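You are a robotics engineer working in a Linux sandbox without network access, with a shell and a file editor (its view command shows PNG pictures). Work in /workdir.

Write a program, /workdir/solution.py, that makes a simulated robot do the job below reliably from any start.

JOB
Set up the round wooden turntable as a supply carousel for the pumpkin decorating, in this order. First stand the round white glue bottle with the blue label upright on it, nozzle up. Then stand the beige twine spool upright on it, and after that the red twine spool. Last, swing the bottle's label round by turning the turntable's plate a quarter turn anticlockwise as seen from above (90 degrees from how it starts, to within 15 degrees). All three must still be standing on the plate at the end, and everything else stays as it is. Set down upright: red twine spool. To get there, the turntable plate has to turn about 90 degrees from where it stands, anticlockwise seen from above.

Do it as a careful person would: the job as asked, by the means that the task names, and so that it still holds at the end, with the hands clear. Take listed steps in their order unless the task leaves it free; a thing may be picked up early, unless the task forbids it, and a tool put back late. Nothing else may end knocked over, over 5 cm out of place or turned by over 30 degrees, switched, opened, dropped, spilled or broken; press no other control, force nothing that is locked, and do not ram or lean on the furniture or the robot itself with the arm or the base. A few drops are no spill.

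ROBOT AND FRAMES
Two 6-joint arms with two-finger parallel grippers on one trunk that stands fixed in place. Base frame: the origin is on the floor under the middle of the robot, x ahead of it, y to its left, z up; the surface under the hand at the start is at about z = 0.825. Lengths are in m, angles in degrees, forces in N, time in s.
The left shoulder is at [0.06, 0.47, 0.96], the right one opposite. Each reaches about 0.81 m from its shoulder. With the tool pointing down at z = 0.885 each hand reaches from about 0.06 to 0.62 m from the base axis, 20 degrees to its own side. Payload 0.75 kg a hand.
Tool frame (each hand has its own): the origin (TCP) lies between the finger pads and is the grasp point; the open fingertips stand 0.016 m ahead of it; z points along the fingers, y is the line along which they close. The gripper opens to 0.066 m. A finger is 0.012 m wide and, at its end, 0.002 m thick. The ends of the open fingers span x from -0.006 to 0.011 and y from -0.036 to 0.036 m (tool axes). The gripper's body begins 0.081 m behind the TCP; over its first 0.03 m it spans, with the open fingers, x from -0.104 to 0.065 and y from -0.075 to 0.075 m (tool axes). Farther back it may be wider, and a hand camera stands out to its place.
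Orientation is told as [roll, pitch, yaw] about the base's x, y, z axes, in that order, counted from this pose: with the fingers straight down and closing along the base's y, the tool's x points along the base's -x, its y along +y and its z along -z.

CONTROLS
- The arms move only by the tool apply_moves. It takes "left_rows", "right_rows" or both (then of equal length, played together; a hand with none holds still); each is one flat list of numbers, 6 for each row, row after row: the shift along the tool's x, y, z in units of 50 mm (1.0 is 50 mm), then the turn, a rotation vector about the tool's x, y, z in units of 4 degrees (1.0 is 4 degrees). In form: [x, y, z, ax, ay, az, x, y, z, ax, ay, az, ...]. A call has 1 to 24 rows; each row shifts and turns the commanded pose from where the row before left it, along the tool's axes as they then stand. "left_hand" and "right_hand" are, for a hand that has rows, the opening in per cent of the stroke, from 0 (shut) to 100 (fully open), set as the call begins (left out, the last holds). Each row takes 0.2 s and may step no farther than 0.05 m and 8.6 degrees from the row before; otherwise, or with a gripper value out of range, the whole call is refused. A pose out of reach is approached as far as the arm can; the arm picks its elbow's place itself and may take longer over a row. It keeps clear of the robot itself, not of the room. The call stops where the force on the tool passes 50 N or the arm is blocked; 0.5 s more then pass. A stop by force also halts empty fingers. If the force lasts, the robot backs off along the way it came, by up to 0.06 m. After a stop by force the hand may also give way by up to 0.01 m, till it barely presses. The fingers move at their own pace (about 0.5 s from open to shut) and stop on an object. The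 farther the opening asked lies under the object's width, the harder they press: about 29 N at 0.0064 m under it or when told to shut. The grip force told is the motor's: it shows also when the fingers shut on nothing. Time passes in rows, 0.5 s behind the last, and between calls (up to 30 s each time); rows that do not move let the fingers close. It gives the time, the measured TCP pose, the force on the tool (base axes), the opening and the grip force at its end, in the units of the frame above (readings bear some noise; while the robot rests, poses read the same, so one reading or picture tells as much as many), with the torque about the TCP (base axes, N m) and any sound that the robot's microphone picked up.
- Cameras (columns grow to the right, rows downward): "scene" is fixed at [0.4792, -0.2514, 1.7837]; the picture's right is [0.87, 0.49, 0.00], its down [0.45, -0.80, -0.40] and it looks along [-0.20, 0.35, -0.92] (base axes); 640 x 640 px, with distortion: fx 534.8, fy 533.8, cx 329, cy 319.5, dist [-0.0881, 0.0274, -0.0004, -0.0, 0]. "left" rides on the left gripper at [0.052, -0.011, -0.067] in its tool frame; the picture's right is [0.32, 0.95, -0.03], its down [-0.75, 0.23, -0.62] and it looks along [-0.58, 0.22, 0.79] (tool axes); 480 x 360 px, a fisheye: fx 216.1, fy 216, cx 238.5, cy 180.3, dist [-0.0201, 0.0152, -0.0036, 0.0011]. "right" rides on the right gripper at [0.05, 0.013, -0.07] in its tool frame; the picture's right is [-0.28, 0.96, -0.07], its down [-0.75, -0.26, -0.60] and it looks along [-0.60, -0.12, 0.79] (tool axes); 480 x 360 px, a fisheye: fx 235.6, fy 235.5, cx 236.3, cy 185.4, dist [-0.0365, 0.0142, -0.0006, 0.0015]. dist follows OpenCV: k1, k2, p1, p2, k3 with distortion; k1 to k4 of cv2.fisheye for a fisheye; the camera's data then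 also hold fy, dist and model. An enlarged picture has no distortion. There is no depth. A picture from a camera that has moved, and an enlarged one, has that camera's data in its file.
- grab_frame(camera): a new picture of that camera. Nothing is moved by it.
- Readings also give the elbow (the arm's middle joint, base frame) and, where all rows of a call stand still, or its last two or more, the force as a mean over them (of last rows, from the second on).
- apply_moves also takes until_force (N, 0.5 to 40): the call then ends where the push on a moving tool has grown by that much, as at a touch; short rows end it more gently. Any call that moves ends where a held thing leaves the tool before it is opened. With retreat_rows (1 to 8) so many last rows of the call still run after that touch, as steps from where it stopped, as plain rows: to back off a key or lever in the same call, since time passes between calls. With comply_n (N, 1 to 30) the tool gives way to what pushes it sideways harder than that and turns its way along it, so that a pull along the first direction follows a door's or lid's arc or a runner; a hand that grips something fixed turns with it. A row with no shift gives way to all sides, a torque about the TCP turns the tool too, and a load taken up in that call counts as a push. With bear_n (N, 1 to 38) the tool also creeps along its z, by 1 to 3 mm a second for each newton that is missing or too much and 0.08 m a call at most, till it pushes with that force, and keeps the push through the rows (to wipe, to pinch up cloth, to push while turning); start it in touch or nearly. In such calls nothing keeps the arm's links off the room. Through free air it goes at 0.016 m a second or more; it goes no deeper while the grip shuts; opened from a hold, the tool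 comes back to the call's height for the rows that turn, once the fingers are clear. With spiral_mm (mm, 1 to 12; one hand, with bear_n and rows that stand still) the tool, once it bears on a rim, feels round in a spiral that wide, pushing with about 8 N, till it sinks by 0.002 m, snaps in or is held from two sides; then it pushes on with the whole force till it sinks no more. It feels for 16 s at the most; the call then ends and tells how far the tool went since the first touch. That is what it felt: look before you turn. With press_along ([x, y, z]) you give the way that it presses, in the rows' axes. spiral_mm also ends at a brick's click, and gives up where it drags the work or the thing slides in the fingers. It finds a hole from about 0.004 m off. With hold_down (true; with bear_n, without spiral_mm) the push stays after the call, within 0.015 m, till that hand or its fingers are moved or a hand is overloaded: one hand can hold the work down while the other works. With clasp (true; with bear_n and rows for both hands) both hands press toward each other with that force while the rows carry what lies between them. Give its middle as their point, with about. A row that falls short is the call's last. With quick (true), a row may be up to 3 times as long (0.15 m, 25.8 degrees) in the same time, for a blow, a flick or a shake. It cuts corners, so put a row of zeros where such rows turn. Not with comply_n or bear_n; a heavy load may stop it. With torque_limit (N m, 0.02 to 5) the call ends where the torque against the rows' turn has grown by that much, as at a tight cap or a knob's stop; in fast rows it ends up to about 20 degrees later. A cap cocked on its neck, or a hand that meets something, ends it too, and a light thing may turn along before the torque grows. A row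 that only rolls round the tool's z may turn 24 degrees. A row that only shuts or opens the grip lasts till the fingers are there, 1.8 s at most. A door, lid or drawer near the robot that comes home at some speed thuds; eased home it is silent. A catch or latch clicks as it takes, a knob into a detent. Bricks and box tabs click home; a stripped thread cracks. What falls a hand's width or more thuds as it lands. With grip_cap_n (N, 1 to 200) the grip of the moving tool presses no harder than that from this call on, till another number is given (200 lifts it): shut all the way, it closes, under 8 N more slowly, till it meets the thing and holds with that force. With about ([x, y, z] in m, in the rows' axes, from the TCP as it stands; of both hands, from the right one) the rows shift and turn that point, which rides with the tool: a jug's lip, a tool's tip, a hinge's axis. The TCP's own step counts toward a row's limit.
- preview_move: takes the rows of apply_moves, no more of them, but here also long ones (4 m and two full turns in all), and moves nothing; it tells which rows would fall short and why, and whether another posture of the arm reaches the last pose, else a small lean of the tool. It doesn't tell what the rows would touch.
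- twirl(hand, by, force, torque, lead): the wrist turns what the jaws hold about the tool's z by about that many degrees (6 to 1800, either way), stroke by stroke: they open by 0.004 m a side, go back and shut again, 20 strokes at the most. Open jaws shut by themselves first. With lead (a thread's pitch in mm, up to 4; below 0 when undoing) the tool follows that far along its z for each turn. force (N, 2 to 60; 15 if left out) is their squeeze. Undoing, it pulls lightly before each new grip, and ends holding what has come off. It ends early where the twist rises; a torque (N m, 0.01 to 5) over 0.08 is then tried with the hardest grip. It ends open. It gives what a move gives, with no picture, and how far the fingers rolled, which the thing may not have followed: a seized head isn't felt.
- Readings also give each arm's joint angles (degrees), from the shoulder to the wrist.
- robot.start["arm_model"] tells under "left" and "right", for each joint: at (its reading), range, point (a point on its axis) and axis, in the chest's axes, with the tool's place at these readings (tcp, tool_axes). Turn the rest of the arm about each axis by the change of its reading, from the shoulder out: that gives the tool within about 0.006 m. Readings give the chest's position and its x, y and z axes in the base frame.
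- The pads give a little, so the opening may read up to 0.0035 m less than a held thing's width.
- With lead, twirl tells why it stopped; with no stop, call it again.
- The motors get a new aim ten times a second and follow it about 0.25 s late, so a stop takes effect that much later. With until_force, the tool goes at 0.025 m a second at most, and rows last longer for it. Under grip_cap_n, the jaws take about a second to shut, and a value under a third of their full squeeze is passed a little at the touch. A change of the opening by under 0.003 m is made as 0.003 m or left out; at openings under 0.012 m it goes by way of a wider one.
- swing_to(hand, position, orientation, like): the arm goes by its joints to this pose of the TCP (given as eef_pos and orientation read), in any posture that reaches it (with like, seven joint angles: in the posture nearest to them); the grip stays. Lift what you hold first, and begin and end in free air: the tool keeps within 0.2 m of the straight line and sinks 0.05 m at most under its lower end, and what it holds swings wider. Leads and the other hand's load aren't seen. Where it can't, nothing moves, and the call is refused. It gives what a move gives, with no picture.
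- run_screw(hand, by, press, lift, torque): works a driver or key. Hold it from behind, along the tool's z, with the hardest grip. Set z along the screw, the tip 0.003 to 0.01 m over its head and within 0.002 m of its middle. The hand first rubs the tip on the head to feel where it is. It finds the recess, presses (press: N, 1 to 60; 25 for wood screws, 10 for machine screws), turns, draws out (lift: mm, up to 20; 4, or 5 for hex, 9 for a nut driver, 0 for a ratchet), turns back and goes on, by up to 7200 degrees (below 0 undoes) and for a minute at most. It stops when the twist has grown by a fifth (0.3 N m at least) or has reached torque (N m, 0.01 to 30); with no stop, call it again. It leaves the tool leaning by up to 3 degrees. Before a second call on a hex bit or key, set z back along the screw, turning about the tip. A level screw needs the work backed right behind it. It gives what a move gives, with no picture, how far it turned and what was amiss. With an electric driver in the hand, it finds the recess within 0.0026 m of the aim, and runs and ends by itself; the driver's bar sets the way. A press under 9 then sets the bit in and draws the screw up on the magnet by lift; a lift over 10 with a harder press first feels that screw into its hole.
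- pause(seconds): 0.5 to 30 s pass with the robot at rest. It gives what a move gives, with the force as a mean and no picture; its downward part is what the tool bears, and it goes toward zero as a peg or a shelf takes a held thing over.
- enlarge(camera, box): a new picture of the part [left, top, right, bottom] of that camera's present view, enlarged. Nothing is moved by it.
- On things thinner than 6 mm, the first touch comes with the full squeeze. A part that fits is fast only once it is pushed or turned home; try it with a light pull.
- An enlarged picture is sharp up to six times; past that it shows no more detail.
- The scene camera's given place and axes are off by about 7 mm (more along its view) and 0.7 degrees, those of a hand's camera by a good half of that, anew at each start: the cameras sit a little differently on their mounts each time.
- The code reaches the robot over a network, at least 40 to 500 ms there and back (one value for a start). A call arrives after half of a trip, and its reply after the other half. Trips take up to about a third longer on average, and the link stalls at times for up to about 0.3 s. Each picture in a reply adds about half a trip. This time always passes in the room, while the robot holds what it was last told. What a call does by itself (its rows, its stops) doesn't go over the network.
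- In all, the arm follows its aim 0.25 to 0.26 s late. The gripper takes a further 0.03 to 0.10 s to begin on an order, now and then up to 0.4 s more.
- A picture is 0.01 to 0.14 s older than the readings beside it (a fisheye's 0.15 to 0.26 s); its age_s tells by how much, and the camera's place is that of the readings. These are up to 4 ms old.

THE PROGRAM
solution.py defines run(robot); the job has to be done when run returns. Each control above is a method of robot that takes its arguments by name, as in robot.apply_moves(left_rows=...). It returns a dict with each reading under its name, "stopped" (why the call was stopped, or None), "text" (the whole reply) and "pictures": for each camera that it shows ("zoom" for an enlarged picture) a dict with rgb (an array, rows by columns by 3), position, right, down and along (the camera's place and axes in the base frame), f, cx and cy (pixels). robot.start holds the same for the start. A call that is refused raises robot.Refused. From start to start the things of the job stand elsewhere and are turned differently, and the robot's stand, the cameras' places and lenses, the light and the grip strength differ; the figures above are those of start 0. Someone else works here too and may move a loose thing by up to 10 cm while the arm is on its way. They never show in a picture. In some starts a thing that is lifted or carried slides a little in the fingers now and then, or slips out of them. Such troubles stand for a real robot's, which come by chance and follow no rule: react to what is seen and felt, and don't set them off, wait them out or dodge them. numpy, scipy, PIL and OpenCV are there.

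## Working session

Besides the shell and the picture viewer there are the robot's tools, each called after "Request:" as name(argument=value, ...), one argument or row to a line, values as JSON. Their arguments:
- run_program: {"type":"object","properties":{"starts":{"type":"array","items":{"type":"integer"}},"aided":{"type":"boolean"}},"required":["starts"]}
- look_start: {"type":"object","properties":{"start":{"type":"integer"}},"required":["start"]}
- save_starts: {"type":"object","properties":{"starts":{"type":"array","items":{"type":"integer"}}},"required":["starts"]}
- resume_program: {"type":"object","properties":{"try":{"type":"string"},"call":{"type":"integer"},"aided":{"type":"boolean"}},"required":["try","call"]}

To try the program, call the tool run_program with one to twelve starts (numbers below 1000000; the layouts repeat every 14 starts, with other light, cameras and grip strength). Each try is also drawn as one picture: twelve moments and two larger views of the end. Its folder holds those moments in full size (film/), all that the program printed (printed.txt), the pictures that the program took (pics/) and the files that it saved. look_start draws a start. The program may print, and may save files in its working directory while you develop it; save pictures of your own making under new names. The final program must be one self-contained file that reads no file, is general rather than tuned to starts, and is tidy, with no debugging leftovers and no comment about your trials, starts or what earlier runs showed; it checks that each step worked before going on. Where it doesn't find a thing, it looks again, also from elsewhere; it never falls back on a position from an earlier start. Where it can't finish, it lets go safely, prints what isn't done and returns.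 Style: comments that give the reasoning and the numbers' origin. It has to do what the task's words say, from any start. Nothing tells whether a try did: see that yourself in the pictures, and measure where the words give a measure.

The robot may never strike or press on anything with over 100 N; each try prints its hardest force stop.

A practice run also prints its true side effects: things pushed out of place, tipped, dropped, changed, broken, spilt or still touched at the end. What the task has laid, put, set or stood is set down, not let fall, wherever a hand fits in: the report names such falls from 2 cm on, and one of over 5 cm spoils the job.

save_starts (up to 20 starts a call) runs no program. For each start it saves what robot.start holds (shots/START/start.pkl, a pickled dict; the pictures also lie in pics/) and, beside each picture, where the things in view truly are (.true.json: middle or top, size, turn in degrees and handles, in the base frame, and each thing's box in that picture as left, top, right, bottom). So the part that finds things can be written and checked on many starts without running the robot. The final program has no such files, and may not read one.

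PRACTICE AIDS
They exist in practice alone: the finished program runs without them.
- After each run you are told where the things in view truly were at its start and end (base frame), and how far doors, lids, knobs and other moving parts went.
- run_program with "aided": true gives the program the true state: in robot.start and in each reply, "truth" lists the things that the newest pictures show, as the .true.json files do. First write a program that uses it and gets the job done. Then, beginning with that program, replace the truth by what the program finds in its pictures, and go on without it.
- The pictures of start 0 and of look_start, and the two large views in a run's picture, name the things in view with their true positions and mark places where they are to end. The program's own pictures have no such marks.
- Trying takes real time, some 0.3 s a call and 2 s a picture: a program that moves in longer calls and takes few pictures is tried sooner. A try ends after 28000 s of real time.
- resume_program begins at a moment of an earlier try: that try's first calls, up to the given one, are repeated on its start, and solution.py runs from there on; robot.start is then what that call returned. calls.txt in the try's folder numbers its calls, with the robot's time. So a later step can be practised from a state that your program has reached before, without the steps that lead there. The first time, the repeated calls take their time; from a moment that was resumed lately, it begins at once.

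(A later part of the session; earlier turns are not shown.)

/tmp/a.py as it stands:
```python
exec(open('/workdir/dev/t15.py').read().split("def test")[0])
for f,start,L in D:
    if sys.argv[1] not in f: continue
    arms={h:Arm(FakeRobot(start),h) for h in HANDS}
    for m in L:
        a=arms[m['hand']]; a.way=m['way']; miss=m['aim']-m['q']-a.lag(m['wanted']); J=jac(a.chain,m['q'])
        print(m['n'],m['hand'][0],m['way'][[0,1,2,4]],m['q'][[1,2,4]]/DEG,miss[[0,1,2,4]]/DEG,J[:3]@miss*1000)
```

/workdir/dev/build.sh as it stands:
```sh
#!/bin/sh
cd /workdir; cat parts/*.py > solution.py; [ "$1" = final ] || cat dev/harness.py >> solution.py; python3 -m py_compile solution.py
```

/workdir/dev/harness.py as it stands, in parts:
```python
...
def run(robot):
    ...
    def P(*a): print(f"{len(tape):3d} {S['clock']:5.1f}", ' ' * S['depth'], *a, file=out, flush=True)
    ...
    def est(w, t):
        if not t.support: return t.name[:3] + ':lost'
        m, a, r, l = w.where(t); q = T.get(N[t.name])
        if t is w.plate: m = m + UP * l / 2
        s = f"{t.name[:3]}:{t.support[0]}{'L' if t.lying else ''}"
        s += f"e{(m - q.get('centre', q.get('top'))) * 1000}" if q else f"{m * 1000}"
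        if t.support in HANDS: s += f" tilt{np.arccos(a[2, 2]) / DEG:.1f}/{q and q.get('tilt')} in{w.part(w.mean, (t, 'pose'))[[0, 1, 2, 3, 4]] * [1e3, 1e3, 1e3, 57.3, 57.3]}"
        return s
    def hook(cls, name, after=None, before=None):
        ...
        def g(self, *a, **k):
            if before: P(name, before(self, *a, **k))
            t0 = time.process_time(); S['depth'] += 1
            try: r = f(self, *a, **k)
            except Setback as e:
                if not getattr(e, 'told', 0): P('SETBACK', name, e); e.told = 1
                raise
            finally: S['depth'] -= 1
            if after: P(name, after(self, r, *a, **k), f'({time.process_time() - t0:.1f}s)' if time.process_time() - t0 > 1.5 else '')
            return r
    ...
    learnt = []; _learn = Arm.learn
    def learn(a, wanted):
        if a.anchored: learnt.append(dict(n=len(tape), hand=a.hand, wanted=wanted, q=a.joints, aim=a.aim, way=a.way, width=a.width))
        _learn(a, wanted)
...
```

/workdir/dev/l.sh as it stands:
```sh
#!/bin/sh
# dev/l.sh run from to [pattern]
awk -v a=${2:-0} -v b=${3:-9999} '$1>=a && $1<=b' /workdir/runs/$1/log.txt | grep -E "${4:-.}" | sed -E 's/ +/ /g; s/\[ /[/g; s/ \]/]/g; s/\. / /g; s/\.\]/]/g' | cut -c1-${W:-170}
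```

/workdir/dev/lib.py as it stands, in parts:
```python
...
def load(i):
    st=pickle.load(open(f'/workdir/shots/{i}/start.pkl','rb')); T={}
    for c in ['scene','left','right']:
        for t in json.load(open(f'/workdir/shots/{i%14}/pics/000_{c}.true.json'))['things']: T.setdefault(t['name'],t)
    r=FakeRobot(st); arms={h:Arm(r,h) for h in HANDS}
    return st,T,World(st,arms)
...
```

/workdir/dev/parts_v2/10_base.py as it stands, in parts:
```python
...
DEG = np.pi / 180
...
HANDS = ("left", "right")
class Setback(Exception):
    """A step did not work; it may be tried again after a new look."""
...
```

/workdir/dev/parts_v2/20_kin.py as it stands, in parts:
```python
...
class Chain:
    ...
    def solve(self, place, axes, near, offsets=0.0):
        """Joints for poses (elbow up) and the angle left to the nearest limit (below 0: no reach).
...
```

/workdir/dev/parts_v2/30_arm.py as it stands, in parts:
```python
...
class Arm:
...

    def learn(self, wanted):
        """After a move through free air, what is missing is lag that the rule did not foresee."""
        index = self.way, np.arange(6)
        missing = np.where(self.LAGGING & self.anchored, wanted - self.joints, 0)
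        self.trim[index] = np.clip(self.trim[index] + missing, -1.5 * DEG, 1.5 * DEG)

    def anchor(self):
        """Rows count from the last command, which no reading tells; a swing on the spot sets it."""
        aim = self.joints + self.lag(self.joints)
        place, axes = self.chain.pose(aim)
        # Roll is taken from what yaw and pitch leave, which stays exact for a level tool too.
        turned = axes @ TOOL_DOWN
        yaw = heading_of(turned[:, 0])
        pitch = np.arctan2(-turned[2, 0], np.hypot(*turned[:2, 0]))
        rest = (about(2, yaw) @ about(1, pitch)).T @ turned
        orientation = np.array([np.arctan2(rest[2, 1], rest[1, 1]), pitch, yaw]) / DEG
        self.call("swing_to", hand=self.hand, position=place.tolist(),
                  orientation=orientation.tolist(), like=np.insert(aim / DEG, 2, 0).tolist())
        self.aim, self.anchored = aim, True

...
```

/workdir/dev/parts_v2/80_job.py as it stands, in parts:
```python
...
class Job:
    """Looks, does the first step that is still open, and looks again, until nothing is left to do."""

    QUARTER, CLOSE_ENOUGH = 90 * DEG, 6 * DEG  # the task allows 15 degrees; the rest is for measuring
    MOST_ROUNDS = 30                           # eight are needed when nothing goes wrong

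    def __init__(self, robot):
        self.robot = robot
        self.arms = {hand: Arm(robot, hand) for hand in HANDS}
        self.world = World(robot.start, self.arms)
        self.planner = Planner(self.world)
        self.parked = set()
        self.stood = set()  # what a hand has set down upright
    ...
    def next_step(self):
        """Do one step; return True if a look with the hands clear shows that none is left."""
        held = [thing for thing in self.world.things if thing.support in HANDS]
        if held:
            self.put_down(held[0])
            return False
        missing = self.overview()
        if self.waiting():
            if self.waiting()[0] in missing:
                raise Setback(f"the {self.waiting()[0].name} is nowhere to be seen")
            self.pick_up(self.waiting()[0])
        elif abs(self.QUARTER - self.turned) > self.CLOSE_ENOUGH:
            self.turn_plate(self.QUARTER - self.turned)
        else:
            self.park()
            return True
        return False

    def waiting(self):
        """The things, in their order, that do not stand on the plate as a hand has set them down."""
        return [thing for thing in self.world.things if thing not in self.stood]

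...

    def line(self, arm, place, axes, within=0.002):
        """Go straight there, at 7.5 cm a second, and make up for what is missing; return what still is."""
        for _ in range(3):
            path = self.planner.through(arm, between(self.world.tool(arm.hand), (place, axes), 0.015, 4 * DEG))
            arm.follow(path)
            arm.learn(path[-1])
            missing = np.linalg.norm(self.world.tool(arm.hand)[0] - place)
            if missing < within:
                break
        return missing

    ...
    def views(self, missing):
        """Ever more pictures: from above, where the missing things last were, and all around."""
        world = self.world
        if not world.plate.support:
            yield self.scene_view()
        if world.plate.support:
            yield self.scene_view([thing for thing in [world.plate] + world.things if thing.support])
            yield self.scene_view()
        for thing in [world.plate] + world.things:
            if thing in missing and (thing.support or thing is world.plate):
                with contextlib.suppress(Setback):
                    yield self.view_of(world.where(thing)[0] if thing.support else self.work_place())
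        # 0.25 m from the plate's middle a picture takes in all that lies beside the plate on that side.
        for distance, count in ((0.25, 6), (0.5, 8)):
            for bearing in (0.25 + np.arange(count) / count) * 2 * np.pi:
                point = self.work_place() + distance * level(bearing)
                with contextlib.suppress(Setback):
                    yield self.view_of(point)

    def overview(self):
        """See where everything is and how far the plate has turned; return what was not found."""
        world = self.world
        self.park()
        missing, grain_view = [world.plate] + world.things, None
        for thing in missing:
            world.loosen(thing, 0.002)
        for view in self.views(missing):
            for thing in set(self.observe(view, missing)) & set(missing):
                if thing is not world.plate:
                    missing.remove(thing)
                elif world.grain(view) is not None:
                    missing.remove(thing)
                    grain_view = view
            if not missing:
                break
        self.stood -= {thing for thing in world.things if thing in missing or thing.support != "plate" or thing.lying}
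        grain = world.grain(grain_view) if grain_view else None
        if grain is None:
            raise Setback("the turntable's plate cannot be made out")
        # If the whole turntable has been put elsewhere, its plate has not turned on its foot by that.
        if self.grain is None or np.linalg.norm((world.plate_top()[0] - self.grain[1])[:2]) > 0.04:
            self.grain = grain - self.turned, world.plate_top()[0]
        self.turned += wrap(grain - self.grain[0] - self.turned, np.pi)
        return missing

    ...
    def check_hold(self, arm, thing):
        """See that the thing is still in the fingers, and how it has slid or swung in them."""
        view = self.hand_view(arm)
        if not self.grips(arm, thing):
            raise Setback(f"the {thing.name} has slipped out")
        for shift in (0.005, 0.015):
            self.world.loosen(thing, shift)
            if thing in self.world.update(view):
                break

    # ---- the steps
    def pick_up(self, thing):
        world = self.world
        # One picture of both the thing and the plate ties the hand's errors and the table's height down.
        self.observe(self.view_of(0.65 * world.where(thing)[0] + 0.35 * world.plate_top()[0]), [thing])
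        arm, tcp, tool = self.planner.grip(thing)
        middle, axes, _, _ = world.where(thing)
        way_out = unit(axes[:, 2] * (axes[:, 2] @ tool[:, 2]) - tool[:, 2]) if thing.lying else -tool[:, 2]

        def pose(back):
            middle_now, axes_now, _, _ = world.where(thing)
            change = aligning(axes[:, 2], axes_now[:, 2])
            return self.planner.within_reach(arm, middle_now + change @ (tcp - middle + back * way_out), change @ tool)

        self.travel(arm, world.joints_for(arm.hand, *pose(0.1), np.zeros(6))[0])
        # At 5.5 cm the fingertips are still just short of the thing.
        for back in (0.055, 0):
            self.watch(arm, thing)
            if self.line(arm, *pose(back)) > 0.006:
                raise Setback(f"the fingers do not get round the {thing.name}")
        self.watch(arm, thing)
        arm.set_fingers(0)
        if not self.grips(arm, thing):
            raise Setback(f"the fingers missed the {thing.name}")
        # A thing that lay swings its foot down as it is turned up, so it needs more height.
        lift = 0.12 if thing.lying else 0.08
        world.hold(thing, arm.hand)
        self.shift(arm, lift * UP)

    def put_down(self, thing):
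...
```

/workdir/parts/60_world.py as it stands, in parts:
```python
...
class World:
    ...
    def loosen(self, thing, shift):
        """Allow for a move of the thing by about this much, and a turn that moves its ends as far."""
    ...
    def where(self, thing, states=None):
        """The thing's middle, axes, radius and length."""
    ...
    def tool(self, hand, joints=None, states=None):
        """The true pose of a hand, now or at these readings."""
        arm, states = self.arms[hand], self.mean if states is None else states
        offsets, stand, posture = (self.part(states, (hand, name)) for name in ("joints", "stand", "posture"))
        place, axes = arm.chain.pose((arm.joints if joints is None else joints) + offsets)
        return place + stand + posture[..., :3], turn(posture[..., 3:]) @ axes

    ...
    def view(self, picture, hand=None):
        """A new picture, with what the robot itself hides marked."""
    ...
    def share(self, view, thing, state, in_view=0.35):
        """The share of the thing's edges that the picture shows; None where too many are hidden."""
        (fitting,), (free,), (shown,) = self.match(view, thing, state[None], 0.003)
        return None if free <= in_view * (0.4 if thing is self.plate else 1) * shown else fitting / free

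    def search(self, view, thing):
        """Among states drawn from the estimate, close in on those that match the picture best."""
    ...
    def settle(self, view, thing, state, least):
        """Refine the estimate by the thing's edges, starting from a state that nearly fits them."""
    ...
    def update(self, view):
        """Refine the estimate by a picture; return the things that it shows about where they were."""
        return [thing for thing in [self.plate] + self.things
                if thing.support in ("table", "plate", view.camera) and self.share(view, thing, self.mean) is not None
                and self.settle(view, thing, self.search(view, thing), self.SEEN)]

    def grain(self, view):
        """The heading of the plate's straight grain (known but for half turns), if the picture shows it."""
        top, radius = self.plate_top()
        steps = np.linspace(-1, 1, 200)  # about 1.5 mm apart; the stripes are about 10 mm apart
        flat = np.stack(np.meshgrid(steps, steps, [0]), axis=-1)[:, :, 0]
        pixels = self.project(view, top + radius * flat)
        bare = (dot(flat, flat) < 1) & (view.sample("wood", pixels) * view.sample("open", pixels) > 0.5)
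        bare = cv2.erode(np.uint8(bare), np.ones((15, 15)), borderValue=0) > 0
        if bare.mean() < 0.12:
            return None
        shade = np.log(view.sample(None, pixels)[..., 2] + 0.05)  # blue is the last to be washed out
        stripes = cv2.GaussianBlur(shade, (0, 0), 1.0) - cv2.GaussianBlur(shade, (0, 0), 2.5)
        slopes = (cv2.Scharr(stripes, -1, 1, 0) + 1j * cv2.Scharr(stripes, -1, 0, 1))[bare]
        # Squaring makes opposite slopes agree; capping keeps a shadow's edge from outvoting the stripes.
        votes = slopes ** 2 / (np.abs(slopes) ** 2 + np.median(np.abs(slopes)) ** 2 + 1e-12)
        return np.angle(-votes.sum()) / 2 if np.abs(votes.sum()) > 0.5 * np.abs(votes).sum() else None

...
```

```bash
cd /workdir && cp /tmp/a.py dev/t16.py; python3 dev/t16.py 010_start2 | sed -E 's/ +/ /g'
```

```text
6 r [1 1 0 0] [28.9 59.4 91.5] [ 0.1 0. 0.5 -0.4] [-0.1 -0.6 -2.9]
9 r [0 0 1 1] [-21.9 104.9 98.7] [-0.3 -0.1 -0.2 0.2] [-0.7 -0.8 1.1]
10 l [1 1 0 0] [17.8 73.9 68.5] [-0. -0.5 1.2 -0.9] [-1.4 1.4 -2. ]
13 l [0 1 0 1] [51. 32.9 92.5] [-0. 0.1 0.2 -0.2] [ 0.4 0.5 -1.5]
16 l [1 1 0 0] [55.3 34. 87.1] [ 0.1 0.5 -0.8 1.1] [-1.7 0.7 -1.4]
17 l [1 1 0 1] [55.7 33.1 88.2] [ 0.2 0.6 -0.8 0.7] [-1.2 -0.9 -1.7]
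18 l [1 1 0 1] [56.2 32.2 89.8] [ 0.2 0.1 0.1 -0.1] [-1.3 -1.4 -1.6]
21 l [1 1 1 0] [57.3 41.2 80.8] [ 0.2 -0.1 0.1 -0.3] [-0.5 -2.2 0.4]
22 l [1 0 1 0] [57.2 41.6 79.5] [ 0.2 -0.1 -0.2 -0.4] [ 0.8 -3.1 2. ]
23 l [1 0 0 0] [57. 40.5 79. ] [ 0.3 -0. 0.9 -0. ] [-4.5 0.2 -4.9]
24 l [0 0 0 1] [51.9 35. 88.1] [-0. -0.3 1.5 -0.9] [-1. 1.1 -5.6]
26 l [0 0 1 1] [-23.3 105.7 96.1] [-0.1 0.5 -0.5 -0.5] [3.6 2.7 0.5]
29 r [1 1 0 0] [21.2 64.3 86.1] [-0.5 0. 0.1 0.1] [ 1.9 -2.7 -0.5]
32 r [0 0 1 1] [-22. 104. 99.3] [ 0.3 0.3 -0.1 -0.3] [ 2.3 0.1 -0.7]
33 l [1 1 0 0] [31.1 49.1 89.5] [ 0.2 0.7 -0.7 0.8] [-1.2 -1. -3.1]
36 l [0 1 0 0] [50.5 34.8 89.8] [0.3 0.3 0. 0.4] [-2.6 -1.2 -3.4]
39 l [1 1 1 0] [53.4 37.9 85.7] [ 0.4 0.4 -1. 0.8] [-1.9 -3.5 1.4]
40 l [1 1 0 1] [53.7 37.6 85.7] [ 0.5 0.2 -0.2 -0.1] [-2.2 -4.9 -0.3]
41 l [1 0 0 1] [52.7 38.3 85.4] [ 0.6 1.3 -1.2 0.6] [-2.7 -4.8 -6.8]
44 l [1 1 1 0] [55.5 43.4 77.4] [ 0.8 0.6 -1.1 1.1] [-4.9 -6. -0.4]
45 l [1 1 0 1] [55.6 43.9 77. ] [ 0.9 0.9 -1.8 1.4] [-4.4 -7.5 -0.4]
49 l [1 0 0 1] [50.3 32.1 91. ] [0.8 0. 0.1 0.1] [-5.4 -6.5 -0.7]
53 l [1 1 1 0] [ 46.1 74.3 -31.1] [-2.2 1.1 -2.5 2.6] [ -3.2 -17.3 6.8]
57 l [1 1 0 0] [ 51.7 74.4 -42. ] [-1.3 0.3 -1.3 5.7] [ 16.4 6.8 -13.8]
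58 l [1 0 0 1] [ 51.5 73.7 -42.4] [-1.5 -0.6 -2. 4.7] [18.7 6. 7. ]
59 l [0 0 0 1] [ 52.1 73.7 -43. ] [ 0.2 -1.9 -2.2 6.7] [ 3.6 -8.9 16.6]
```

```bash
cd /workdir && rm runs/010_start2/learnt.pkl && cat > dev/sum.py <<'EOF'
import sys,re,glob
for d in sum((sorted(glob.glob('/workdir/runs/'+a),key=lambda s:(s.split('_')[0],int(s.split('start')[-1]))) for a in sys.argv[1:]),[]):
    L=[' '.join(l.split()) for l in open(d+'/log.txt')]; o=[]
    for i,l in enumerate(L):
        n=l.split()[0] if l else ''
        if m:=re.search(r' grip cost (\S+) (.)',l): o.append(f'| {n} g{m[2]}{float(m[1]):.1f}')
        if m:=re.search(r'set_fingers \S+ 0 width (\S+)',l): o.append(f'w{float(m[1])*1000:.0f}')
        if m:=re.search(r' spot cost (\S+)',l): o.append(f's{float(m[1]):.1f}')
        if m:=re.search(r' stroke cost (\S+) (.).* by (\S+)',l): o.append(f'| T{m[2]}{float(m[1]):.1f}:{m[3]}')
        if m:=re.search(r'lower_to_touch.* foot (\S+) true',l):
            t=[re.search(r'tilt(\S+)',x) for x in L[i+1:i+3]]; t=[x for x in t if x]; o.append(f'f{float(m[1]):.0f} t{t[0][1] if t else "?"}')
        if re.search('SETBACK|STOPPED|REFUSED|SOUND|Traceback',l): o.append(f'\n     <{n} {l.split(" ",2)[2][:110]}>')
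    last=[l for l in L if 'overview' in l][-1:]
    print(d.split('/')[-1],' '.join(o),re.sub(r'.*missing|\(.*','',last[0]) if last else '')
EOF
python3 dev/sum.py '010*'; python3 - <<'EOF'
import pickle
st,tape=pickle.load(open('/workdir/runs/010_start13/tape.pkl','rb'))
ks=set()
for n,k,r in tape:
    if not isinstance(r,str): ks|=set(r)
print(ks); print(tape[50][2]['text'][:900]); print([ (n,list(r['pictures'])) for n,k,r in tape[48:56]])
EOF
```

```text
010_start1 | 9 gl1.0 w46 s0.0 f2 t1.1/4 | 43 gr0.2 w46 s0.0 f2 t0.7/5 | 77 gl0.3 w47 s0.0 f1 t0.4/1 | Tr0.1:91 w0 | Tr0.0:16 w0  [] turned 91.3 true 90.8
010_start2 | 12 gl2.4 
     <23 SETBACK pick_up the fingers do not get round the glue bottle> | 35 gl2.8 w45 s1.4 f2 t4.2/6 | 78 gr0.1 w42 s0.1 f1 t1.3/1 | 120 gl0.1 w43 s0.1 f-0 t0.3/1 | Tr0.2:90 w0 | Tl0.0:6 w0  [] turned 90.4 true 88.6 
010_start9 | 8 gl0.4 w41 s0.0 f2 t1.3/1 | 43 gr0.1 w40 s0.0 f-3 t0.2/6 | 77 gl1.3 w41 s0.4 f0 t1.1/0 | Tl2.0:46 w0 | Tr0.1:50 w0  [] turned 88.5 true 89.4
010_start13 | 12 gl1.8 w42 s0.1 f-0 t0.6/2 | 47 gl0.4 
     <53 SETBACK pick_up the beige spool has been moved> | 60 gl0.2 w44 s0.0 f1 t1.6/1 | 95 gl0.2 w44 s0.0 f0 t1.0/1 | Tl0.9:88 w0  [] turned 89.9 true 89.4
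{'right_eef_pos', 'left_ft_force', 'pictures', 'clock', 'left_gripper_width', '2.35 times; it has an f, cx and cy of its own', 'left_mean force', '2.42 times; it has an f, cx and cy of its own', 'left_orientation', 'stopped', 'right_joint angles', 'chest axes', 'left_wrist_torque', 'right_elbow', 'truth', 'chest position', '3.93 times; it has an f, cx and cy of its own', 'right_mean force', '2.64 times; it has an f, cx and cy of its own', 'left_joint angles', 'left_gripper_force', 'right_orientation', "left joints allow a turn about the tool's z of", 'taken', 'right_gripper_width', '3.74 times; it has an f, cx and cy of its own', "right joints allow a turn about the tool's z of", 'left_eef_pos', 'right_gripper_force', 'right_ft_force', '2.66 times; it has an f, cx and cy of its own', 'left_elbow', 'right_wrist_torque', 'text'}
clock: 102.9
left_eef_pos: [0.4883, 0.8007, 0.8746]
left_orientation: [-2.3, -21.4, -0.2]
left_ft_force: [-5.5, -3.7, 3.8]
left_wrist_torque: [-0.25, 0.29, -0.15]
left_gripper_width: 0.066
left_gripper_force: 0.0
left_joint angles: [-43.6, 33.4, 0.0, 79.5, 20.1, 54.6, -54.2]
left_elbow: [0.216, 0.618, 1.1779]
right_eef_pos: [0.276, -0.5739, 1.0986]
right_orientation: [1.4, -0.1, -24.8]
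right_ft_force: [10.8, -4.1, 5.1]
right_wrist_torque: [-0.14, -0.35, -0.02]
right_gripper_width: 0.066
right_gripper_force: 0.1
right_joint angles: [-26.8, -22.1, 0.0, 104.8, 1.4, 97.3, -1.9]
right_elbow: [0.0079, -0.4443, 1.26]
left joints allow a turn about the tool's z of: [120.0, -230.0]
chest position: [0.0, -0.0001, 0.96]
chest axes: [[1.0, 0.0, 0.0], [0.0, 1.0, 0.0], [0.0, 0.0, 1.0]]
[('pause', []), ('grab_frame', ['left']), ('apply_moves', []), ('pause', []), ('grab_frame', ['left']), ('apply_moves', []), ('apply_moves', []), ('apply_moves', [])]
```

```bash
cd /workdir && f(){ W=400 dev/l.sh $1 $2 $3 | sed -E 's/tur:te\[[^]]*\]//; s/(glu|bei|red):[tp]L?e\[[^]]*\]//g' | cut -c1-150; }; f 010_start9 52 72; echo; f 010_start1 20 38; echo; f 010_start1 53 70; python3 dev/crop.py 2 010_start9:56,60,68,69,70 010_start1:56,60,68,69
```

```text
 53 100.3 update right [0.83 0.98 0.98 0.98]     
 54 103.0 set_fingers right 0 width 0.0396 
 55 105.0 line right [337.1 -124 887.5] d[-2.1 2 0.3] F[0.9 0.2 -10.3] q[50.9 12.2 112 4.5 34.4 -0.1] 
 55 105.0 put_down beige spool
 57 106.3 update right [1.00 0.85 0.79 0.53]   bei:re[10.5 0.9 -3.9] tilt5.8/1 in[8 -1.1 18.5 0.8 -165.2]  
 57 106.3 spot cost 0.01 off[-39.9 -69.2 0] axis[0 0 1] 
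 58 111.2 swing right q[61.6 36.1 68.2 4.1 60 3.2] d[-0.4 0.3 -0.2 -0 0.3 -0.1] 
 59 111.2 update scene [1.00 0.96 - 1.00]    
 61 113.5 update right [1.00 - 0.76 -]  bei:re[10.6 0 -1.7] tilt1.1/6 in[8.2 -1.1 18.5 1.1 -166.4] 
 62 115.9 line right [327 33.4 868.9] d[0.1 -0.3 -0.3] F[-0.6 -1.6 4.9] q[61.3 39.1 69.9 5 56.6 2.9] 
 68 121.9 lower_to_touch [327.2 34.9 849.9] F[4.1 7.6 11.9] foot -3.0 true [0.784, 0.879] [0.353, 0.099, 0.785] 
 70 123.2 update right [0.75 - 0.61 -]  bei:re[10.6 0.9 -1.3] tilt0.2/6 in[8.4 -1 19.2 1.2 -165.9] 
 71 125.6 set_fingers right 100 width 0.066 
 72 127.7 line right [320.3 18.1 924.8] d[-0.4 -0.8 1.4] F[1.3 1.6 -8.2] q[61.3 32.1 71 4.8 62.1 3] 

 20 43.7 line left [453.9 304.4 959.8] d[-1.1 0.5 -3.6] F[0.6 0.8 -10.5] q[20.2 24.3 77 4.6 92.4 17.7] 
 20 43.7 put_down glue bottle
 22 45.2 update left [- 0.80 - 1.00] glu:le[-2.6 -3.1 -7.6] tilt95.4/90 in[6.1 0.6 7.6 0.5 -100.2]  
 22 45.2 spot cost 0.03 off[90.6 0 0] axis[0 0 1] 
 24 56.2 swing left q[45 17.5 113.2 13.6 -31.7 -13.7] d[0.1 0.3 0.1 -0.2 0.4 0.2] 
 25 56.2 update scene [1.00 - 0.95 1.00]    
 27 58.9 update left [- 0.73 - -] glu:le[-0.5 -6 -0.2] tilt0.4/4 in[5.9 0.4 6.2 0.5 -101.3] 
 28 61.3 line left [488 92.5 961.2] d[-0.3 -0.2 2.2] F[1.8 -3.3 5.4] q[44.8 21.5 113.7 11.2 -34.7 -10.8] 
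 33 67.4 lower_to_touch [489 92.4 947.4] F[0.2 -1.4 7.7] foot 2.3 true [0.861, 1.022] [0.401, 0.093, 0.861] 
 35 68.8 update left [0.92 0.73 - 0.17]  glu:le[-0.1 -4.6 -3.2] tilt1.1/4 in[6 0.5 6.1 0.9 -101.8] 
 36 72.1 set_fingers left 100 width 0.0659 
 37 74.1 line left [433.9 134.1 967.2] d[2.3 1.1 7.2] F[11.6 -9.3 -7.6] q[46.3 11.8 128.9 12 -42.4 -9.8] 

 54 110.6 update right [- 0.90 0.95 -]   
 55 113.8 set_fingers right 0 width 0.046 
 56 116.0 line right [371.1 -145.6 966.6] d[0.7 1.1 -2.9] F[1.3 0.5 -12.4] q[47.2 3.5 109.9 -3.6 37.2 10] 
 56 116.0 put_down beige spool
 58 117.5 update right [1.00 - 0.94 -]  bei:re[-1.5 -2.3 3.3] tilt1.3/0 in[6.3 0.2 15.9 0.1 -151.2] 
 58 117.5 spot cost 0.00 off[-45.1 -78.2 0] axis[0 0 1] 
 59 121.6 swing right q[57.5 23.6 77.3 3.4 50.5 -2.4] d[-0.1 -0.1 0.2 -0.4 0.4 0.6] 
 60 121.6 update scene [1.00 0.88 - 1.00]    
 62 124.4 update right [1.00 - 1.00 -]  bei:re[-2.4 -3.5 2.9] tilt4.1/2 in[8.9 0.1 17.9 0.9 -155.7] 
 63 127.1 line right [356.7 13 950.4] d[0.6 0.5 -0.2] F[-10.8 -15.7 -4] q[57.2 28.1 74.9 4.2 52.7 -2.4] 
 68 133.2 lower_to_touch [358.8 16.1 936.1] F[5.9 7.7 12.3] foot 1.8 true [0.86, 0.965] [0.401, 0.093, 0.861] 
 70 134.7 update right [1.00 0.55 0.84 -]  bei:re[-2.5 -4.5 3.1] tilt0.7/5 in[9.8 0.2 18.3 1.2 -154.9] 
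```

View /workdir/v/show.png

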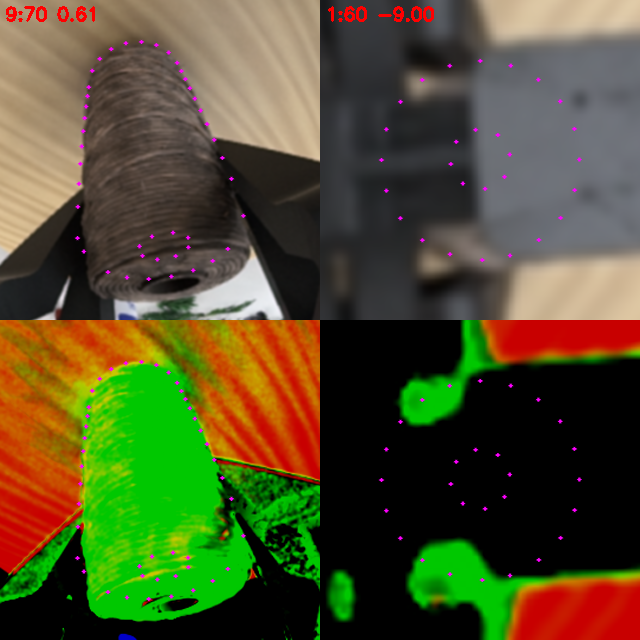

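```bash
cd /workdir && python3 - <<'EOF'
p='parts/30_arm.py'; s=open(p).read()
a=s.index('    def learn('); b=s.index('    def anchor(')
s=s[:a]+'''    def learn(self, wanted):
        """After a move through free air, about half of what is missing is lag; the rest is chance."""
        index = self.way, np.arange(6)
        missing = np.where(self.LAGGING & self.anchored, wanted - self.joints, 0)
        # Near full stretch the joints can be degrees off with the tool in place; that part is left out.
        place = self.chain.pose(self.joints)[0]
        levers = (self.chain.pose(self.joints + 1e-5 * np.diag(self.LAGGING))[0] - place) / 1e-5
        missing = levers @ np.linalg.solve(levers.T @ levers + 0.1 ** 2 * np.eye(3), missing @ levers)
        self.trim[index] = np.clip(self.trim[index] + 0.6 * missing, -1.5 * DEG, 1.5 * DEG)

'''+s[b:]
open(p,'w').write(s)

p='parts/60_world.py'; s=open(p).read()
s=s.replace('''                if thing.support in ("table", "plate", view.camera) and self.share''','''                if thing.support in ("table", "plate") and self.share''')
s=s.replace('''    def grain(self, view):''','''    def follow_slide(self, view, thing):
        """Fit a held thing anew. So near, a fit is degrees off, and counts only if it is clearly better."""
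        kept, before = self.cov.copy(), self.share(view, thing, self.mean) or 0
        for shift in (0.005, 0.015):
            self.loosen(thing, shift)
            if self.settle(view, thing, self.search(view, thing), max(self.SEEN, before + 0.15)):
                return
        self.cov = kept

    def grain(self, view):''')
open(p,'w').write(s)

p='parts/80_job.py'; s=open(p).read()
a=s.index('        held = [thing for thing in self.world.things if'); b=s.index('        elif abs(self.QUARTER')
s=s[:a]+'''        missing = self.overview()
        held = [thing for thing in self.world.things if thing.support in HANDS]
        if held:
            self.put_down(held[0])
        elif self.waiting():
            thing = self.waiting()[0]
            if thing in missing:
                raise Setback(f"the {thing.name} is nowhere to be seen")
            self.pick_up(thing)
            self.put_down(thing)
'''+s[b:]
s=s.replace("MOST_ROUNDS = 30                           # eight are","MOST_ROUNDS = 24                           # five are")
s=s.replace('''            missing = np.linalg.norm(self.world.tool(arm.hand)[0] - place)
            if missing < within:''','''            missing = place - self.world.tool(arm.hand)[0]
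            if np.linalg.norm(missing) < within:''').replace("def line(self, arm, place, axes, within=0.002)","def line(self, arm, place, axes, within=0.003)")
s=s.replace("if self.line(arm, *pose(back)) > 0.006:","if self.line(arm, *pose(back)) @ -way_out > 0.007:")
s=s.replace('''        missing, grain_view = [world.plate] + world.things, None
''','''        missing, grain_view = [thing for thing in [world.plate] + world.things if thing.support not in HANDS], None
''')
s=s.replace('''[thing for thing in [world.plate] + world.things if thing.support])''','''[thing for thing in missing if thing.support])''')
s=s.replace('''        for shift in (0.005, 0.015):
            self.world.loosen(thing, shift)
            if thing in self.world.update(view):
                break
''','''        self.world.follow_slide(view, thing)
        self.world.update(view)
''')
open(p,'w').write(s)
p='dev/harness.py'; s=open(p).read()
s=s.replace('''    hook(World, 'find\'''','''    hook(World, 'follow_slide', lambda w, r, v, t: f"{S['sh']:.2f}->{w.share(v, t, w.mean) or 0:.2f} {'SLID' if (S['m'] != w.mean).any() else ''} {est(w, t)} w{w.arms[t.support].width}", before=lambda w, v, t: S.update(sh=w.share(v, t, w.mean) or 0, m=w.mean.copy()))
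    hook(World, 'find\'''')
s=s.replace("if before: P(name, before(self, *a, **k))","if before and (b := before(self, *a, **k)) is not None: P(name, b)")
open(p,'w').write(s)
p='dev/sum.py'; s=open(p).read()
s=s.replace("SOUND|Traceback","SOUND|SLID|Traceback")
open(p,'w').write(s)
EOF
dev/build.sh
```

```text
(no output)
```

Request:
run_program(
  starts=[3,4,5,6,7,8,10,11,12],
  aided=true,
)

```text
start 3: the program ran to its end; ended at 185 s after 125 calls; force stops 0; side effects: none; picture: runs/011_start3/film.png
truly, at the start (base frame, m): craft glue bottle middle [0.472, 0.311, 0.822], turned -87.0 degrees; turntable top [0.374, 0.095, 0.839], turned -108.0 degrees; jute twine spool middle [0.457, -0.144, 0.847], turned 94.0 degrees; red twine spool middle [0.631, 0.273, 0.847], turned 40.0 degrees; turntable plate middle [0.374, 0.095, 0.83], turned to -0.0 degrees (shut 0.0, open 360.0); houseleek rosette middle [0.565, -0.139, 0.818], turned -81.0 degrees; glue tip cap middle [0.546, 0.315, 0.822], turned -87.0 degrees; green aeonium rosette middle [0.699, -0.095, 0.821], turned -114.0 degrees; green senecio sprig middle [0.542, 0.412, 0.809], turned -74.0 degrees
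truly, at the end (base frame, m): craft glue bottle middle [0.391, 0.183, 0.917], turned -53.0 degrees; turntable top [0.374, 0.095, 0.839], turned -23.0 degrees; jute twine spool middle [0.442, 0.048, 0.887], turned -165.0 degrees; red twine spool middle [0.301, 0.059, 0.887], turned 103.0 degrees; turntable plate middle [0.374, 0.095, 0.83], turned to 84.2 degrees (shut 0.0, open 360.0); watch chain sprig middle [0.532, 0.559, 0.805], turned -124.0 degrees; glue tip cap middle [0.391, 0.183, 0.991], turned -53.0 degrees; green senecio sprig middle [0.542, 0.412, 0.809], turned -74.0 degrees; purple aeonium rosette middle [0.545, 0.789, 0.827], turned -87.0 degrees; watch chain sprig middle [0.611, 0.476, 0.818], turned -87.0 degrees
truly, parts that move: turntable plate turns from 0 (shut) to 360 (open) degrees: -0 at the start, -3.6 to 84.7 on the way, 84.2 at the end
Done: all three stand on the plate, which is turned by 84 degrees.

start 4: the program ran to its end; ended at 196 s after 128 calls; force stops 0; side effects: none; picture: runs/011_start4/film.png
truly, at the start (base frame, m): craft glue bottle middle [0.483, 0.306, 0.737], turned -84.0 degrees; turntable top [0.45, 0.107, 0.751], turned -103.0 degrees; jute twine spool middle [0.476, -0.08, 0.756], turned 163.0 degrees; red twine spool middle [0.646, 0.292, 0.756], turned -123.0 degrees; turntable plate middle [0.45, 0.107, 0.743], turned to 0.0 degrees (shut 0.0, open 360.0); glue tip cap middle [0.549, 0.313, 0.737], turned -84.0 degrees; green senecio sprig middle [0.56, 0.432, 0.725], turned -84.0 degrees; green senecio sprig middle [0.595, 0.445, 0.727], turned -84.0 degrees; watch chain sprig middle [0.599, 0.46, 0.733], turned -84.0 degrees; green senecio sprig middle [0.654, 0.364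, 0.725], turned -91.0 degrees; green senecio sprig middle [0.624, 0.437, 0.725], turned -84.0 degrees; watch chain sprig middle [0.531, 0.523, 0.722], turned -100.0 degrees; houseleek rosette middle [0.602, -0.067, 0.733], turned -128.0 degrees; green senecio sprig middle [0.638, 0.478, 0.73], turned -84.0 degrees; green senecio sprig middle [0.653, 0.446, 0.726], turned -84.0 degrees; watch chain sprig middle [0.62, 0.516, 0.725], turned -84.0 degrees
truly, at the end (base frame, m): craft glue bottle middle [0.457, 0.19, 0.82], turned -41.0 degrees; turntable top [0.451, 0.107, 0.751], turned -17.0 degrees; jute twine spool middle [0.509, 0.067, 0.791], turned -104.0 degrees; red twine spool middle [0.387, 0.079, 0.791], turned -54.0 degrees; turntable plate middle [0.451, 0.107, 0.743], turned to 85.3 degrees (shut 0.0, open 360.0)
truly, parts that move: turntable plate turns from 0 (shut) to 360 (open) degrees: 0 at the start, -1.1 to 86.6 on the way, 85.3 at the end
Done: all three stand on the plate, which is turned by 85 degrees.

start 5: the program ran to its end; ended at 186 s after 124 calls; force stops 0; side effects: none; picture: runs/011_start5/film.png
truly, at the start (base frame, m): craft glue bottle middle [0.49, 0.243, 0.84], turned -87.0 degrees; turntable top [0.421, 0.036, 0.86], turned 100.0 degrees; jute twine spool middle [0.384, -0.188, 0.864], turned 79.0 degrees; red twine spool middle [0.616, 0.272, 0.864], turned -95.0 degrees; turntable plate middle [0.421, 0.036, 0.85], turned to -0.0 degrees (shut 0.0, open 360.0); glue tip cap middle [0.564, 0.247, 0.84], turned -87.0 degrees; green senecio sprig middle [0.554, 0.344, 0.827], turned -58.0 degrees; green senecio sprig middle [0.624, 0.392, 0.829], turned -87.0 degrees; watch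 chain sprig middle [0.63, 0.41, 0.836], turned -87.0 degrees; green senecio sprig middle [0.657, 0.382, 0.827], turned -87.0 degrees; green senecio sprig middle [0.692, 0.301, 0.827], turned -77.0 degrees; watch chain sprig middle [0.552, 0.504, 0.824], turned -94.0 degrees; green senecio sprig middle [0.675, 0.427, 0.833], turned -87.0 degrees; watch chain sprig middle [0.657, 0.471, 0.827], turned -87.0 degrees; green senecio sprig middle [0.69, 0.391, 0.829], turned -87.0 degrees; houseleek rosette middle [0.582, -0.185, 0.836], turned -64.0 degrees
truly, at the end (base frame, m): craft glue bottle middle [0.43, 0.129, 0.939], turned -40.0 degrees; turntable top [0.421, 0.036, 0.86], turned -174.0 degrees; jute twine spool middle [0.498, -0.013, 0.907], turned 173.0 degrees; red twine spool middle [0.343, -0.004, 0.907], turned -35.0 degrees; turntable plate middle [0.421, 0.036, 0.85], turned to 85.8 degrees (shut 0.0, open 360.0); watch chain sprig middle [0.552, 0.504, 0.824], turned -94.0 degrees; purple aeonium rosette middle [0.564, 0.726, 0.845], turned -87.0 degrees
truly, parts that move: turntable plate turns from 0 (shut) to 360 (open) degrees: -0 at the start, -1.1 to 86 on the way, 85.8 at the end
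Done: all three stand on the plate, which is turned by 85 degrees.

start 6: the program ran to its end; ended at 189 s after 125 calls; force stops 0; side effects: none; picture: runs/011_start6/film.png
truly, at the start (base frame, m): craft glue bottle middle [0.474, 0.274, 0.75], turned -85.0 degrees; turntable top [0.418, 0.076, 0.764], turned 91.0 degrees; jute twine spool middle [0.359, -0.115, 0.771], turned 132.0 degrees; red twine spool middle [0.627, 0.255, 0.771], turned 14.0 degrees; turntable plate middle [0.418, 0.076, 0.756], turned to 0.0 degrees (shut 0.0, open 360.0); glue tip cap middle [0.541, 0.28, 0.75], turned -85.0 degrees; green senecio sprig middle [0.559, 0.351, 0.737], turned -79.0 degrees; watch chain sprig middle [0.594, 0.429, 0.746], turned -85.0 degrees; green senecio sprig middle [0.59, 0.413, 0.74], turned -85.0 degrees; watch chain sprig middle [0.566, 0.504, 0.734], turned -85.0 degrees; green senecio sprig middle [0.619, 0.405, 0.738], turned -85.0 degrees; watch chain sprig middle [0.616, 0.485, 0.737], turned -85.0 degrees; green senecio sprig middle [0.634, 0.446, 0.743], turned -85.0 degrees; pink sedum tip middle [0.617, 0.501, 0.742], turned -85.0 degrees; green senecio sprig middle [0.648, 0.414, 0.739], turned -85.0 degrees; lilac ghost plant rosette middle [0.652, 0.531, 0.753], turned -85.0 degrees
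truly, at the end (base frame, m): craft glue bottle middle [0.425, 0.152, 0.835], turned -41.0 degrees; turntable top [0.418, 0.076, 0.764], turned 175.0 degrees; jute twine spool middle [0.479, 0.035, 0.807], turned -134.0 degrees; red twine spool middle [0.353, 0.043, 0.807], turned 76.0 degrees; turntable plate middle [0.418, 0.076, 0.756], turned to 84.7 degrees (shut 0.0, open 360.0)
truly, parts that move: turntable plate turns from 0 (shut) to 360 (open) degrees: 0 at the start, -3 to 85.7 on the way, 84.7 at the end
Done: all three stand on the plate, which is turned by 85 degrees.

start 7: the program ran to its end; ended at 253 s after 141 calls; force stops 0; side effects: none; picture: runs/011_start7/film.png
truly, at the start (base frame, m): craft glue bottle middle [0.488, 0.26, 0.767], turned -88.0 degrees; turntable top [0.422, 0.073, 0.783], turned -88.0 degrees; jute twine spool middle [0.425, -0.119, 0.79], turned 149.0 degrees; red twine spool middle [0.647, 0.247, 0.79], turned 115.0 degrees; turntable plate middle [0.422, 0.073, 0.774], turned to 0.0 degrees (shut 0.0, open 360.0); glue tip cap middle [0.557, 0.263, 0.767], turned -88.0 degrees; green senecio sprig middle [0.537, 0.432, 0.754], turned -109.0 degrees; houseleek rosette middle [0.608, -0.035, 0.762], turned -79.0 degrees; green senecio sprig middle [0.614, 0.395, 0.756], turned -88.0 degrees; watch chain sprig middle [0.62, 0.411, 0.763], turned -88.0 degrees; green senecio sprig middle [0.644, 0.385, 0.754], turned -88.0 degrees; green senecio sprig middle [0.659, 0.317, 0.754], turned -64.0 degrees; watch chain sprig middle [0.595, 0.489, 0.751], turned -88.0 degrees; watch chain sprig middle [0.646, 0.467, 0.754], turned -88.0 degrees; green senecio sprig middle [0.662, 0.426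, 0.76], turned -88.0 degrees; green aeonium rosette middle [0.666, -0.212, 0.766], turned -72.0 degrees
truly, at the end (base frame, m): craft glue bottle middle [0.425, 0.16, 0.856], turned -39.0 degrees; turntable top [0.423, 0.073, 0.783], turned 3.0 degrees; jute twine spool middle [0.489, 0.032, 0.828], turned -105.0 degrees; red twine spool middle [0.357, 0.033, 0.828], turned -176.0 degrees; turntable plate middle [0.423, 0.073, 0.774], turned to 90.7 degrees (shut 0.0, open 360.0)
truly, parts that move: turntable plate turns from 0 (shut) to 360 (open) degrees: 0 at the start, -2.9 to 90.7 on the way, 90.7 at the end
Done: all three stand on the plate, which is turned by 91 degrees.

start 8: the program ran to its end; ended at 196 s after 128 calls; force stops 0; side effects: none; picture: runs/011_start8/film.png
truly, at the start (base frame, m): craft glue bottle middle [0.481, 0.197, 0.833], turned -93.0 degrees; turntable top [0.419, -0.026, 0.847], turned 15.0 degrees; jute twine spool middle [0.344, -0.193, 0.857], turned -164.0 degrees; red twine spool middle [0.652, 0.161, 0.857], turned 134.0 degrees; turntable plate middle [0.419, -0.026, 0.838], turned to 0.0 degrees (shut 0.0, open 360.0); houseleek rosette middle [0.604, -0.203, 0.828], turned -118.0 degrees; green aeonium rosette middle [0.611, -0.282, 0.831], turned -52.0 degrees; glue tip cap middle [0.555, 0.193, 0.833], turned -93.0 degrees; green senecio sprig middle [0.549, 0.333, 0.819], turned -123.0 degrees
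truly, at the end (base frame, m): craft glue bottle middle [0.429, 0.052, 0.925], turned -54.0 degrees; turntable top [0.419, -0.026, 0.847], turned 100.0 degrees; jute twine spool middle [0.344, -0.057, 0.895], turned -58.0 degrees; red twine spool middle [0.485, -0.069, 0.895], turned -176.0 degrees; turntable plate middle [0.419, -0.026, 0.838], turned to 84.3 degrees (shut 0.0, open 360.0)
truly, parts that move: turntable plate turns from 0 (shut) to 360 (open) degrees: 0 at the start, -2.5 to 84.6 on the way, 84.3 at the end
Done: all three stand on the plate, which is turned by 85 degrees.

start 10: the program ran to its end; ended at 210 s after 126 calls; force stops 0; side effects: none; picture: runs/011_start10/film.png
truly, at the start (base frame, m): craft glue bottle middle [0.51, 0.221, 0.832], turned -86.0 degrees; turntable top [0.401, 0.004, 0.852], turned -90.0 degrees; jute twine spool middle [0.497, -0.211, 0.858], turned -137.0 degrees; red twine spool middle [0.674, 0.216, 0.858], turned -75.0 degrees; turntable plate middle [0.401, 0.004, 0.842], turned to 0.0 degrees (shut 0.0, open 360.0); glue tip cap middle [0.583, 0.226, 0.832], turned -86.0 degrees; green senecio sprig middle [0.563, 0.355, 0.819], turned -44.0 degrees; green senecio sprig middle [0.641, 0.37, 0.821], turned -86.0 degrees; watch chain sprig middle [0.646, 0.387, 0.828], turned -86.0 degrees; green senecio sprig middle [0.673, 0.36, 0.819], turned -86.0 degrees; watch chain sprig middle [0.592, 0.496, 0.816], turned -58.0 degrees; watch chain sprig middle [0.673, 0.449, 0.819], turned -86.0 degrees; green senecio sprig middle [0.691, 0.405, 0.825], turned -86.0 degrees; green senecio sprig middle [0.711, 0.325, 0.819], turned -86.0 degrees; green senecio sprig middle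 [0.706, 0.37, 0.821], turned -86.0 degrees; houseleek rosette middle [0.651, -0.138, 0.828], turned -96.0 degrees
truly, at the end (base frame, m): craft glue bottle middle [0.409, 0.098, 0.93], turned -50.0 degrees; turntable top [0.401, 0.004, 0.852], turned -1.0 degrees; jute twine spool middle [0.476, -0.041, 0.901], turned -24.0 degrees; red twine spool middle [0.325, -0.037, 0.901], turned -11.0 degrees; turntable plate middle [0.401, 0.004, 0.842], turned to 88.1 degrees (shut 0.0, open 360.0); watch chain sprig middle [0.592, 0.496, 0.816], turned -58.0 degrees
truly, parts that move: turntable plate turns from 0 (shut) to 360 (open) degrees: 0 at the start, -1.2 to 88.1 on the way, 88.1 at the end
Done: all three stand on the plate, which is turned by 88 degrees.

start 11: the program ran to its end; ended at 248 s after 127 calls; force stops 0; side effects: none; picture: runs/011_start11/film.png
truly, at the start (base frame, m): craft glue bottle middle [0.499, 0.244, 0.742], turned -96.0 degrees; turntable top [0.368, 0.06, 0.759], turned 82.0 degrees; jute twine spool middle [0.377, -0.142, 0.763], turned -101.0 degrees; red twine spool middle [0.668, 0.199, 0.763], turned -135.0 degrees; turntable plate middle [0.368, 0.06, 0.75], turned to 0.0 degrees (shut 0.0, open 360.0); houseleek rosette middle [0.49, -0.125, 0.738], turned -146.0 degrees; glue tip cap middle [0.565, 0.237, 0.742], turned -96.0 degrees; green senecio sprig middle [0.546, 0.325, 0.729], turned -59.0 degrees; green senecio sprig middle [0.638, 0.357, 0.732], turned -96.0 degrees; watch chain sprig middle [0.645, 0.372, 0.738], turned -96.0 degrees; green senecio sprig middle [0.679, 0.286, 0.73], turned -116.0 degrees; green senecio sprig middle [0.665, 0.344, 0.73], turned -96.0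 degrees
truly, at the end (base frame, m): craft glue bottle middle [0.378, 0.146, 0.83], turned -49.0 degrees; turntable top [0.368, 0.06, 0.759], turned 169.0 degrees; jute twine spool middle [0.437, 0.022, 0.802], turned 2.0 degrees; red twine spool middle [0.297, 0.025, 0.802], turned -73.0 degrees; turntable plate middle [0.368, 0.06, 0.75], turned to 87.5 degrees (shut 0.0, open 360.0)
truly, parts that move: turntable plate turns from 0 (shut) to 360 (open) degrees: 0 at the start, -2.7 to 88 on the way, 87.5 at the end
Done: all three stand on the plate, which is turned by 88 degrees.

start 12: the program ran to its end; ended at 193 s after 121 calls; force stops 0; side effects: none; picture: runs/011_start12/film.png
truly, at the start (base frame, m): craft glue bottle middle [0.474, 0.209, 0.859], turned -91.0 degrees; turntable top [0.394, -0.016, 0.879], turned -2.0 degrees; jute twine spool middle [0.375, -0.222, 0.884], turned 103.0 degrees; red twine spool middle [0.639, 0.202, 0.884], turned 97.0 degrees; turntable plate middle [0.394, -0.016, 0.869], turned to 0.0 degrees (shut 0.0, open 360.0); glue tip cap middle [0.551, 0.208, 0.859], turned -91.0 degrees; green senecio sprig middle [0.552, 0.317, 0.844], turned -119.0 degrees; houseleek rosette middle [0.566, -0.257, 0.854], turned -142.0 degrees; green senecio sprig middle [0.623, 0.353, 0.847], turned -91.0 degrees; watch chain sprig middle [0.629, 0.37, 0.854], turned -91.0 degrees
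truly, at the end (base frame, m): craft glue bottle middle [0.349, -0.09, 0.96], turned -57.0 degrees; turntable top [0.395, -0.016, 0.879], turned 87.0 degrees; jute twine spool middle [0.491, -0.019, 0.929], turned -166.0 degrees; red twine spool middle [0.356, 0.069, 0.929], turned 146.0 degrees; turntable plate middle [0.395, -0.016, 0.869], turned to 88.6 degrees (shut 0.0, open 360.0); watch chain sprig middle [0.571, 0.46, 0.841], turned -144.0 degrees
truly, parts that move: turntable plate turns from 0 (shut) to 360 (open) degrees: 0 at the start, 0 to 88.8 on the way, 88.6 at the end
Done: all three stand on the plate, which is turned by 89 degrees.
```

```bash
cd /workdir && python3 dev/sum.py '011*'
```

```text
011_start3 | 8 gl0.8 w46 s0.6 f1 t0.5/4 | 42 gr0.2 w45 s0.1 f1 t0.9/0 | 75 gl0.2 w44 s0.1 f2 t0.9/0 | Tr0.3:93 w0  [] turned 84.2 true 84.2
011_start4 | 8 gl1.3 w40 s0.3 f2 t0.2/0 | 42 gr0.0 w39 s0.0 f0 t1.1/0 | 75 gl0.1 w39 s0.0 f0 t0.6/0 | Tr0.1:90 w0  [] turned 85.5 true 85.3
011_start5 | 8 gl2.3 w44 s0.1 f4 t0.4/1 | 41 gr0.1 w42 s0.0 f1 t0.8/0 | 73 gl0.1 w41 s0.0 f0 t0.5/0 | Tr0.0:90 w0  [] turned 85.4 true 85.8
011_start6 | 8 gl1.9 w41 s0.5 f4 t0.8/2 | 42 gr0.1 w42 s0.0 f-1 t0.2/0 | 75 gl0.1 w41 s0.0 f4 t0.3/2 | Tr0.4:92 w0  [] turned 84.7 true 84.7
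011_start7 | 8 gl1.8 w42 s0.8 f-0 t0.5/1 | 43 gr0.1 w42 s0.0 f1 t0.4/1 | 75 gl0.1 w44 s0.0 f1 t0.7/1 | Tr0.7:92 w0 | Tr0.0:8 w0  [] turned 90.6 true 90.7
011_start8 | 8 gl0.8 w46 s0.4 f2 t0.4/0 | 42 gr0.1 w47 s0.0 f-0 t0.8/1 | 75 gl0.2 w46 s0.0 f-0 t0.6/0 | Tr0.2:91 w0  [] turned 84.9 true 84.3
011_start10 | 8 gl0.9 w44 s0.2 f3 t1.0/1 | 42 gr0.1 w43 s0.0 f-0 t0.9/0 | 75 gl0.1 w44 s0.0 f1 t0.6/1 | Tr0.0:90 w0  [] turned 88.0 true 88.1
011_start11 | 8 gl1.1 w38 s0.2 f5 t1.0/1 | 42 gr0.2 w43 s0.0 f1 t0.4/0 | 74 gl0.7 w42 s0.2 f1 t0.8/1 | Tl1.5:91 w0  [] turned 87.8 true 87.5
011_start12 | 8 gl1.2 w45 s0.1 f7 t1.0/4 | 41 gr0.3 w48 s0.0 f30 t3.2/0 | 72 gl0.4 w47 s0.0 f-0 t0.3/1 | Tr0.0:87 w0  [] turned 88.7 true 88.6
```

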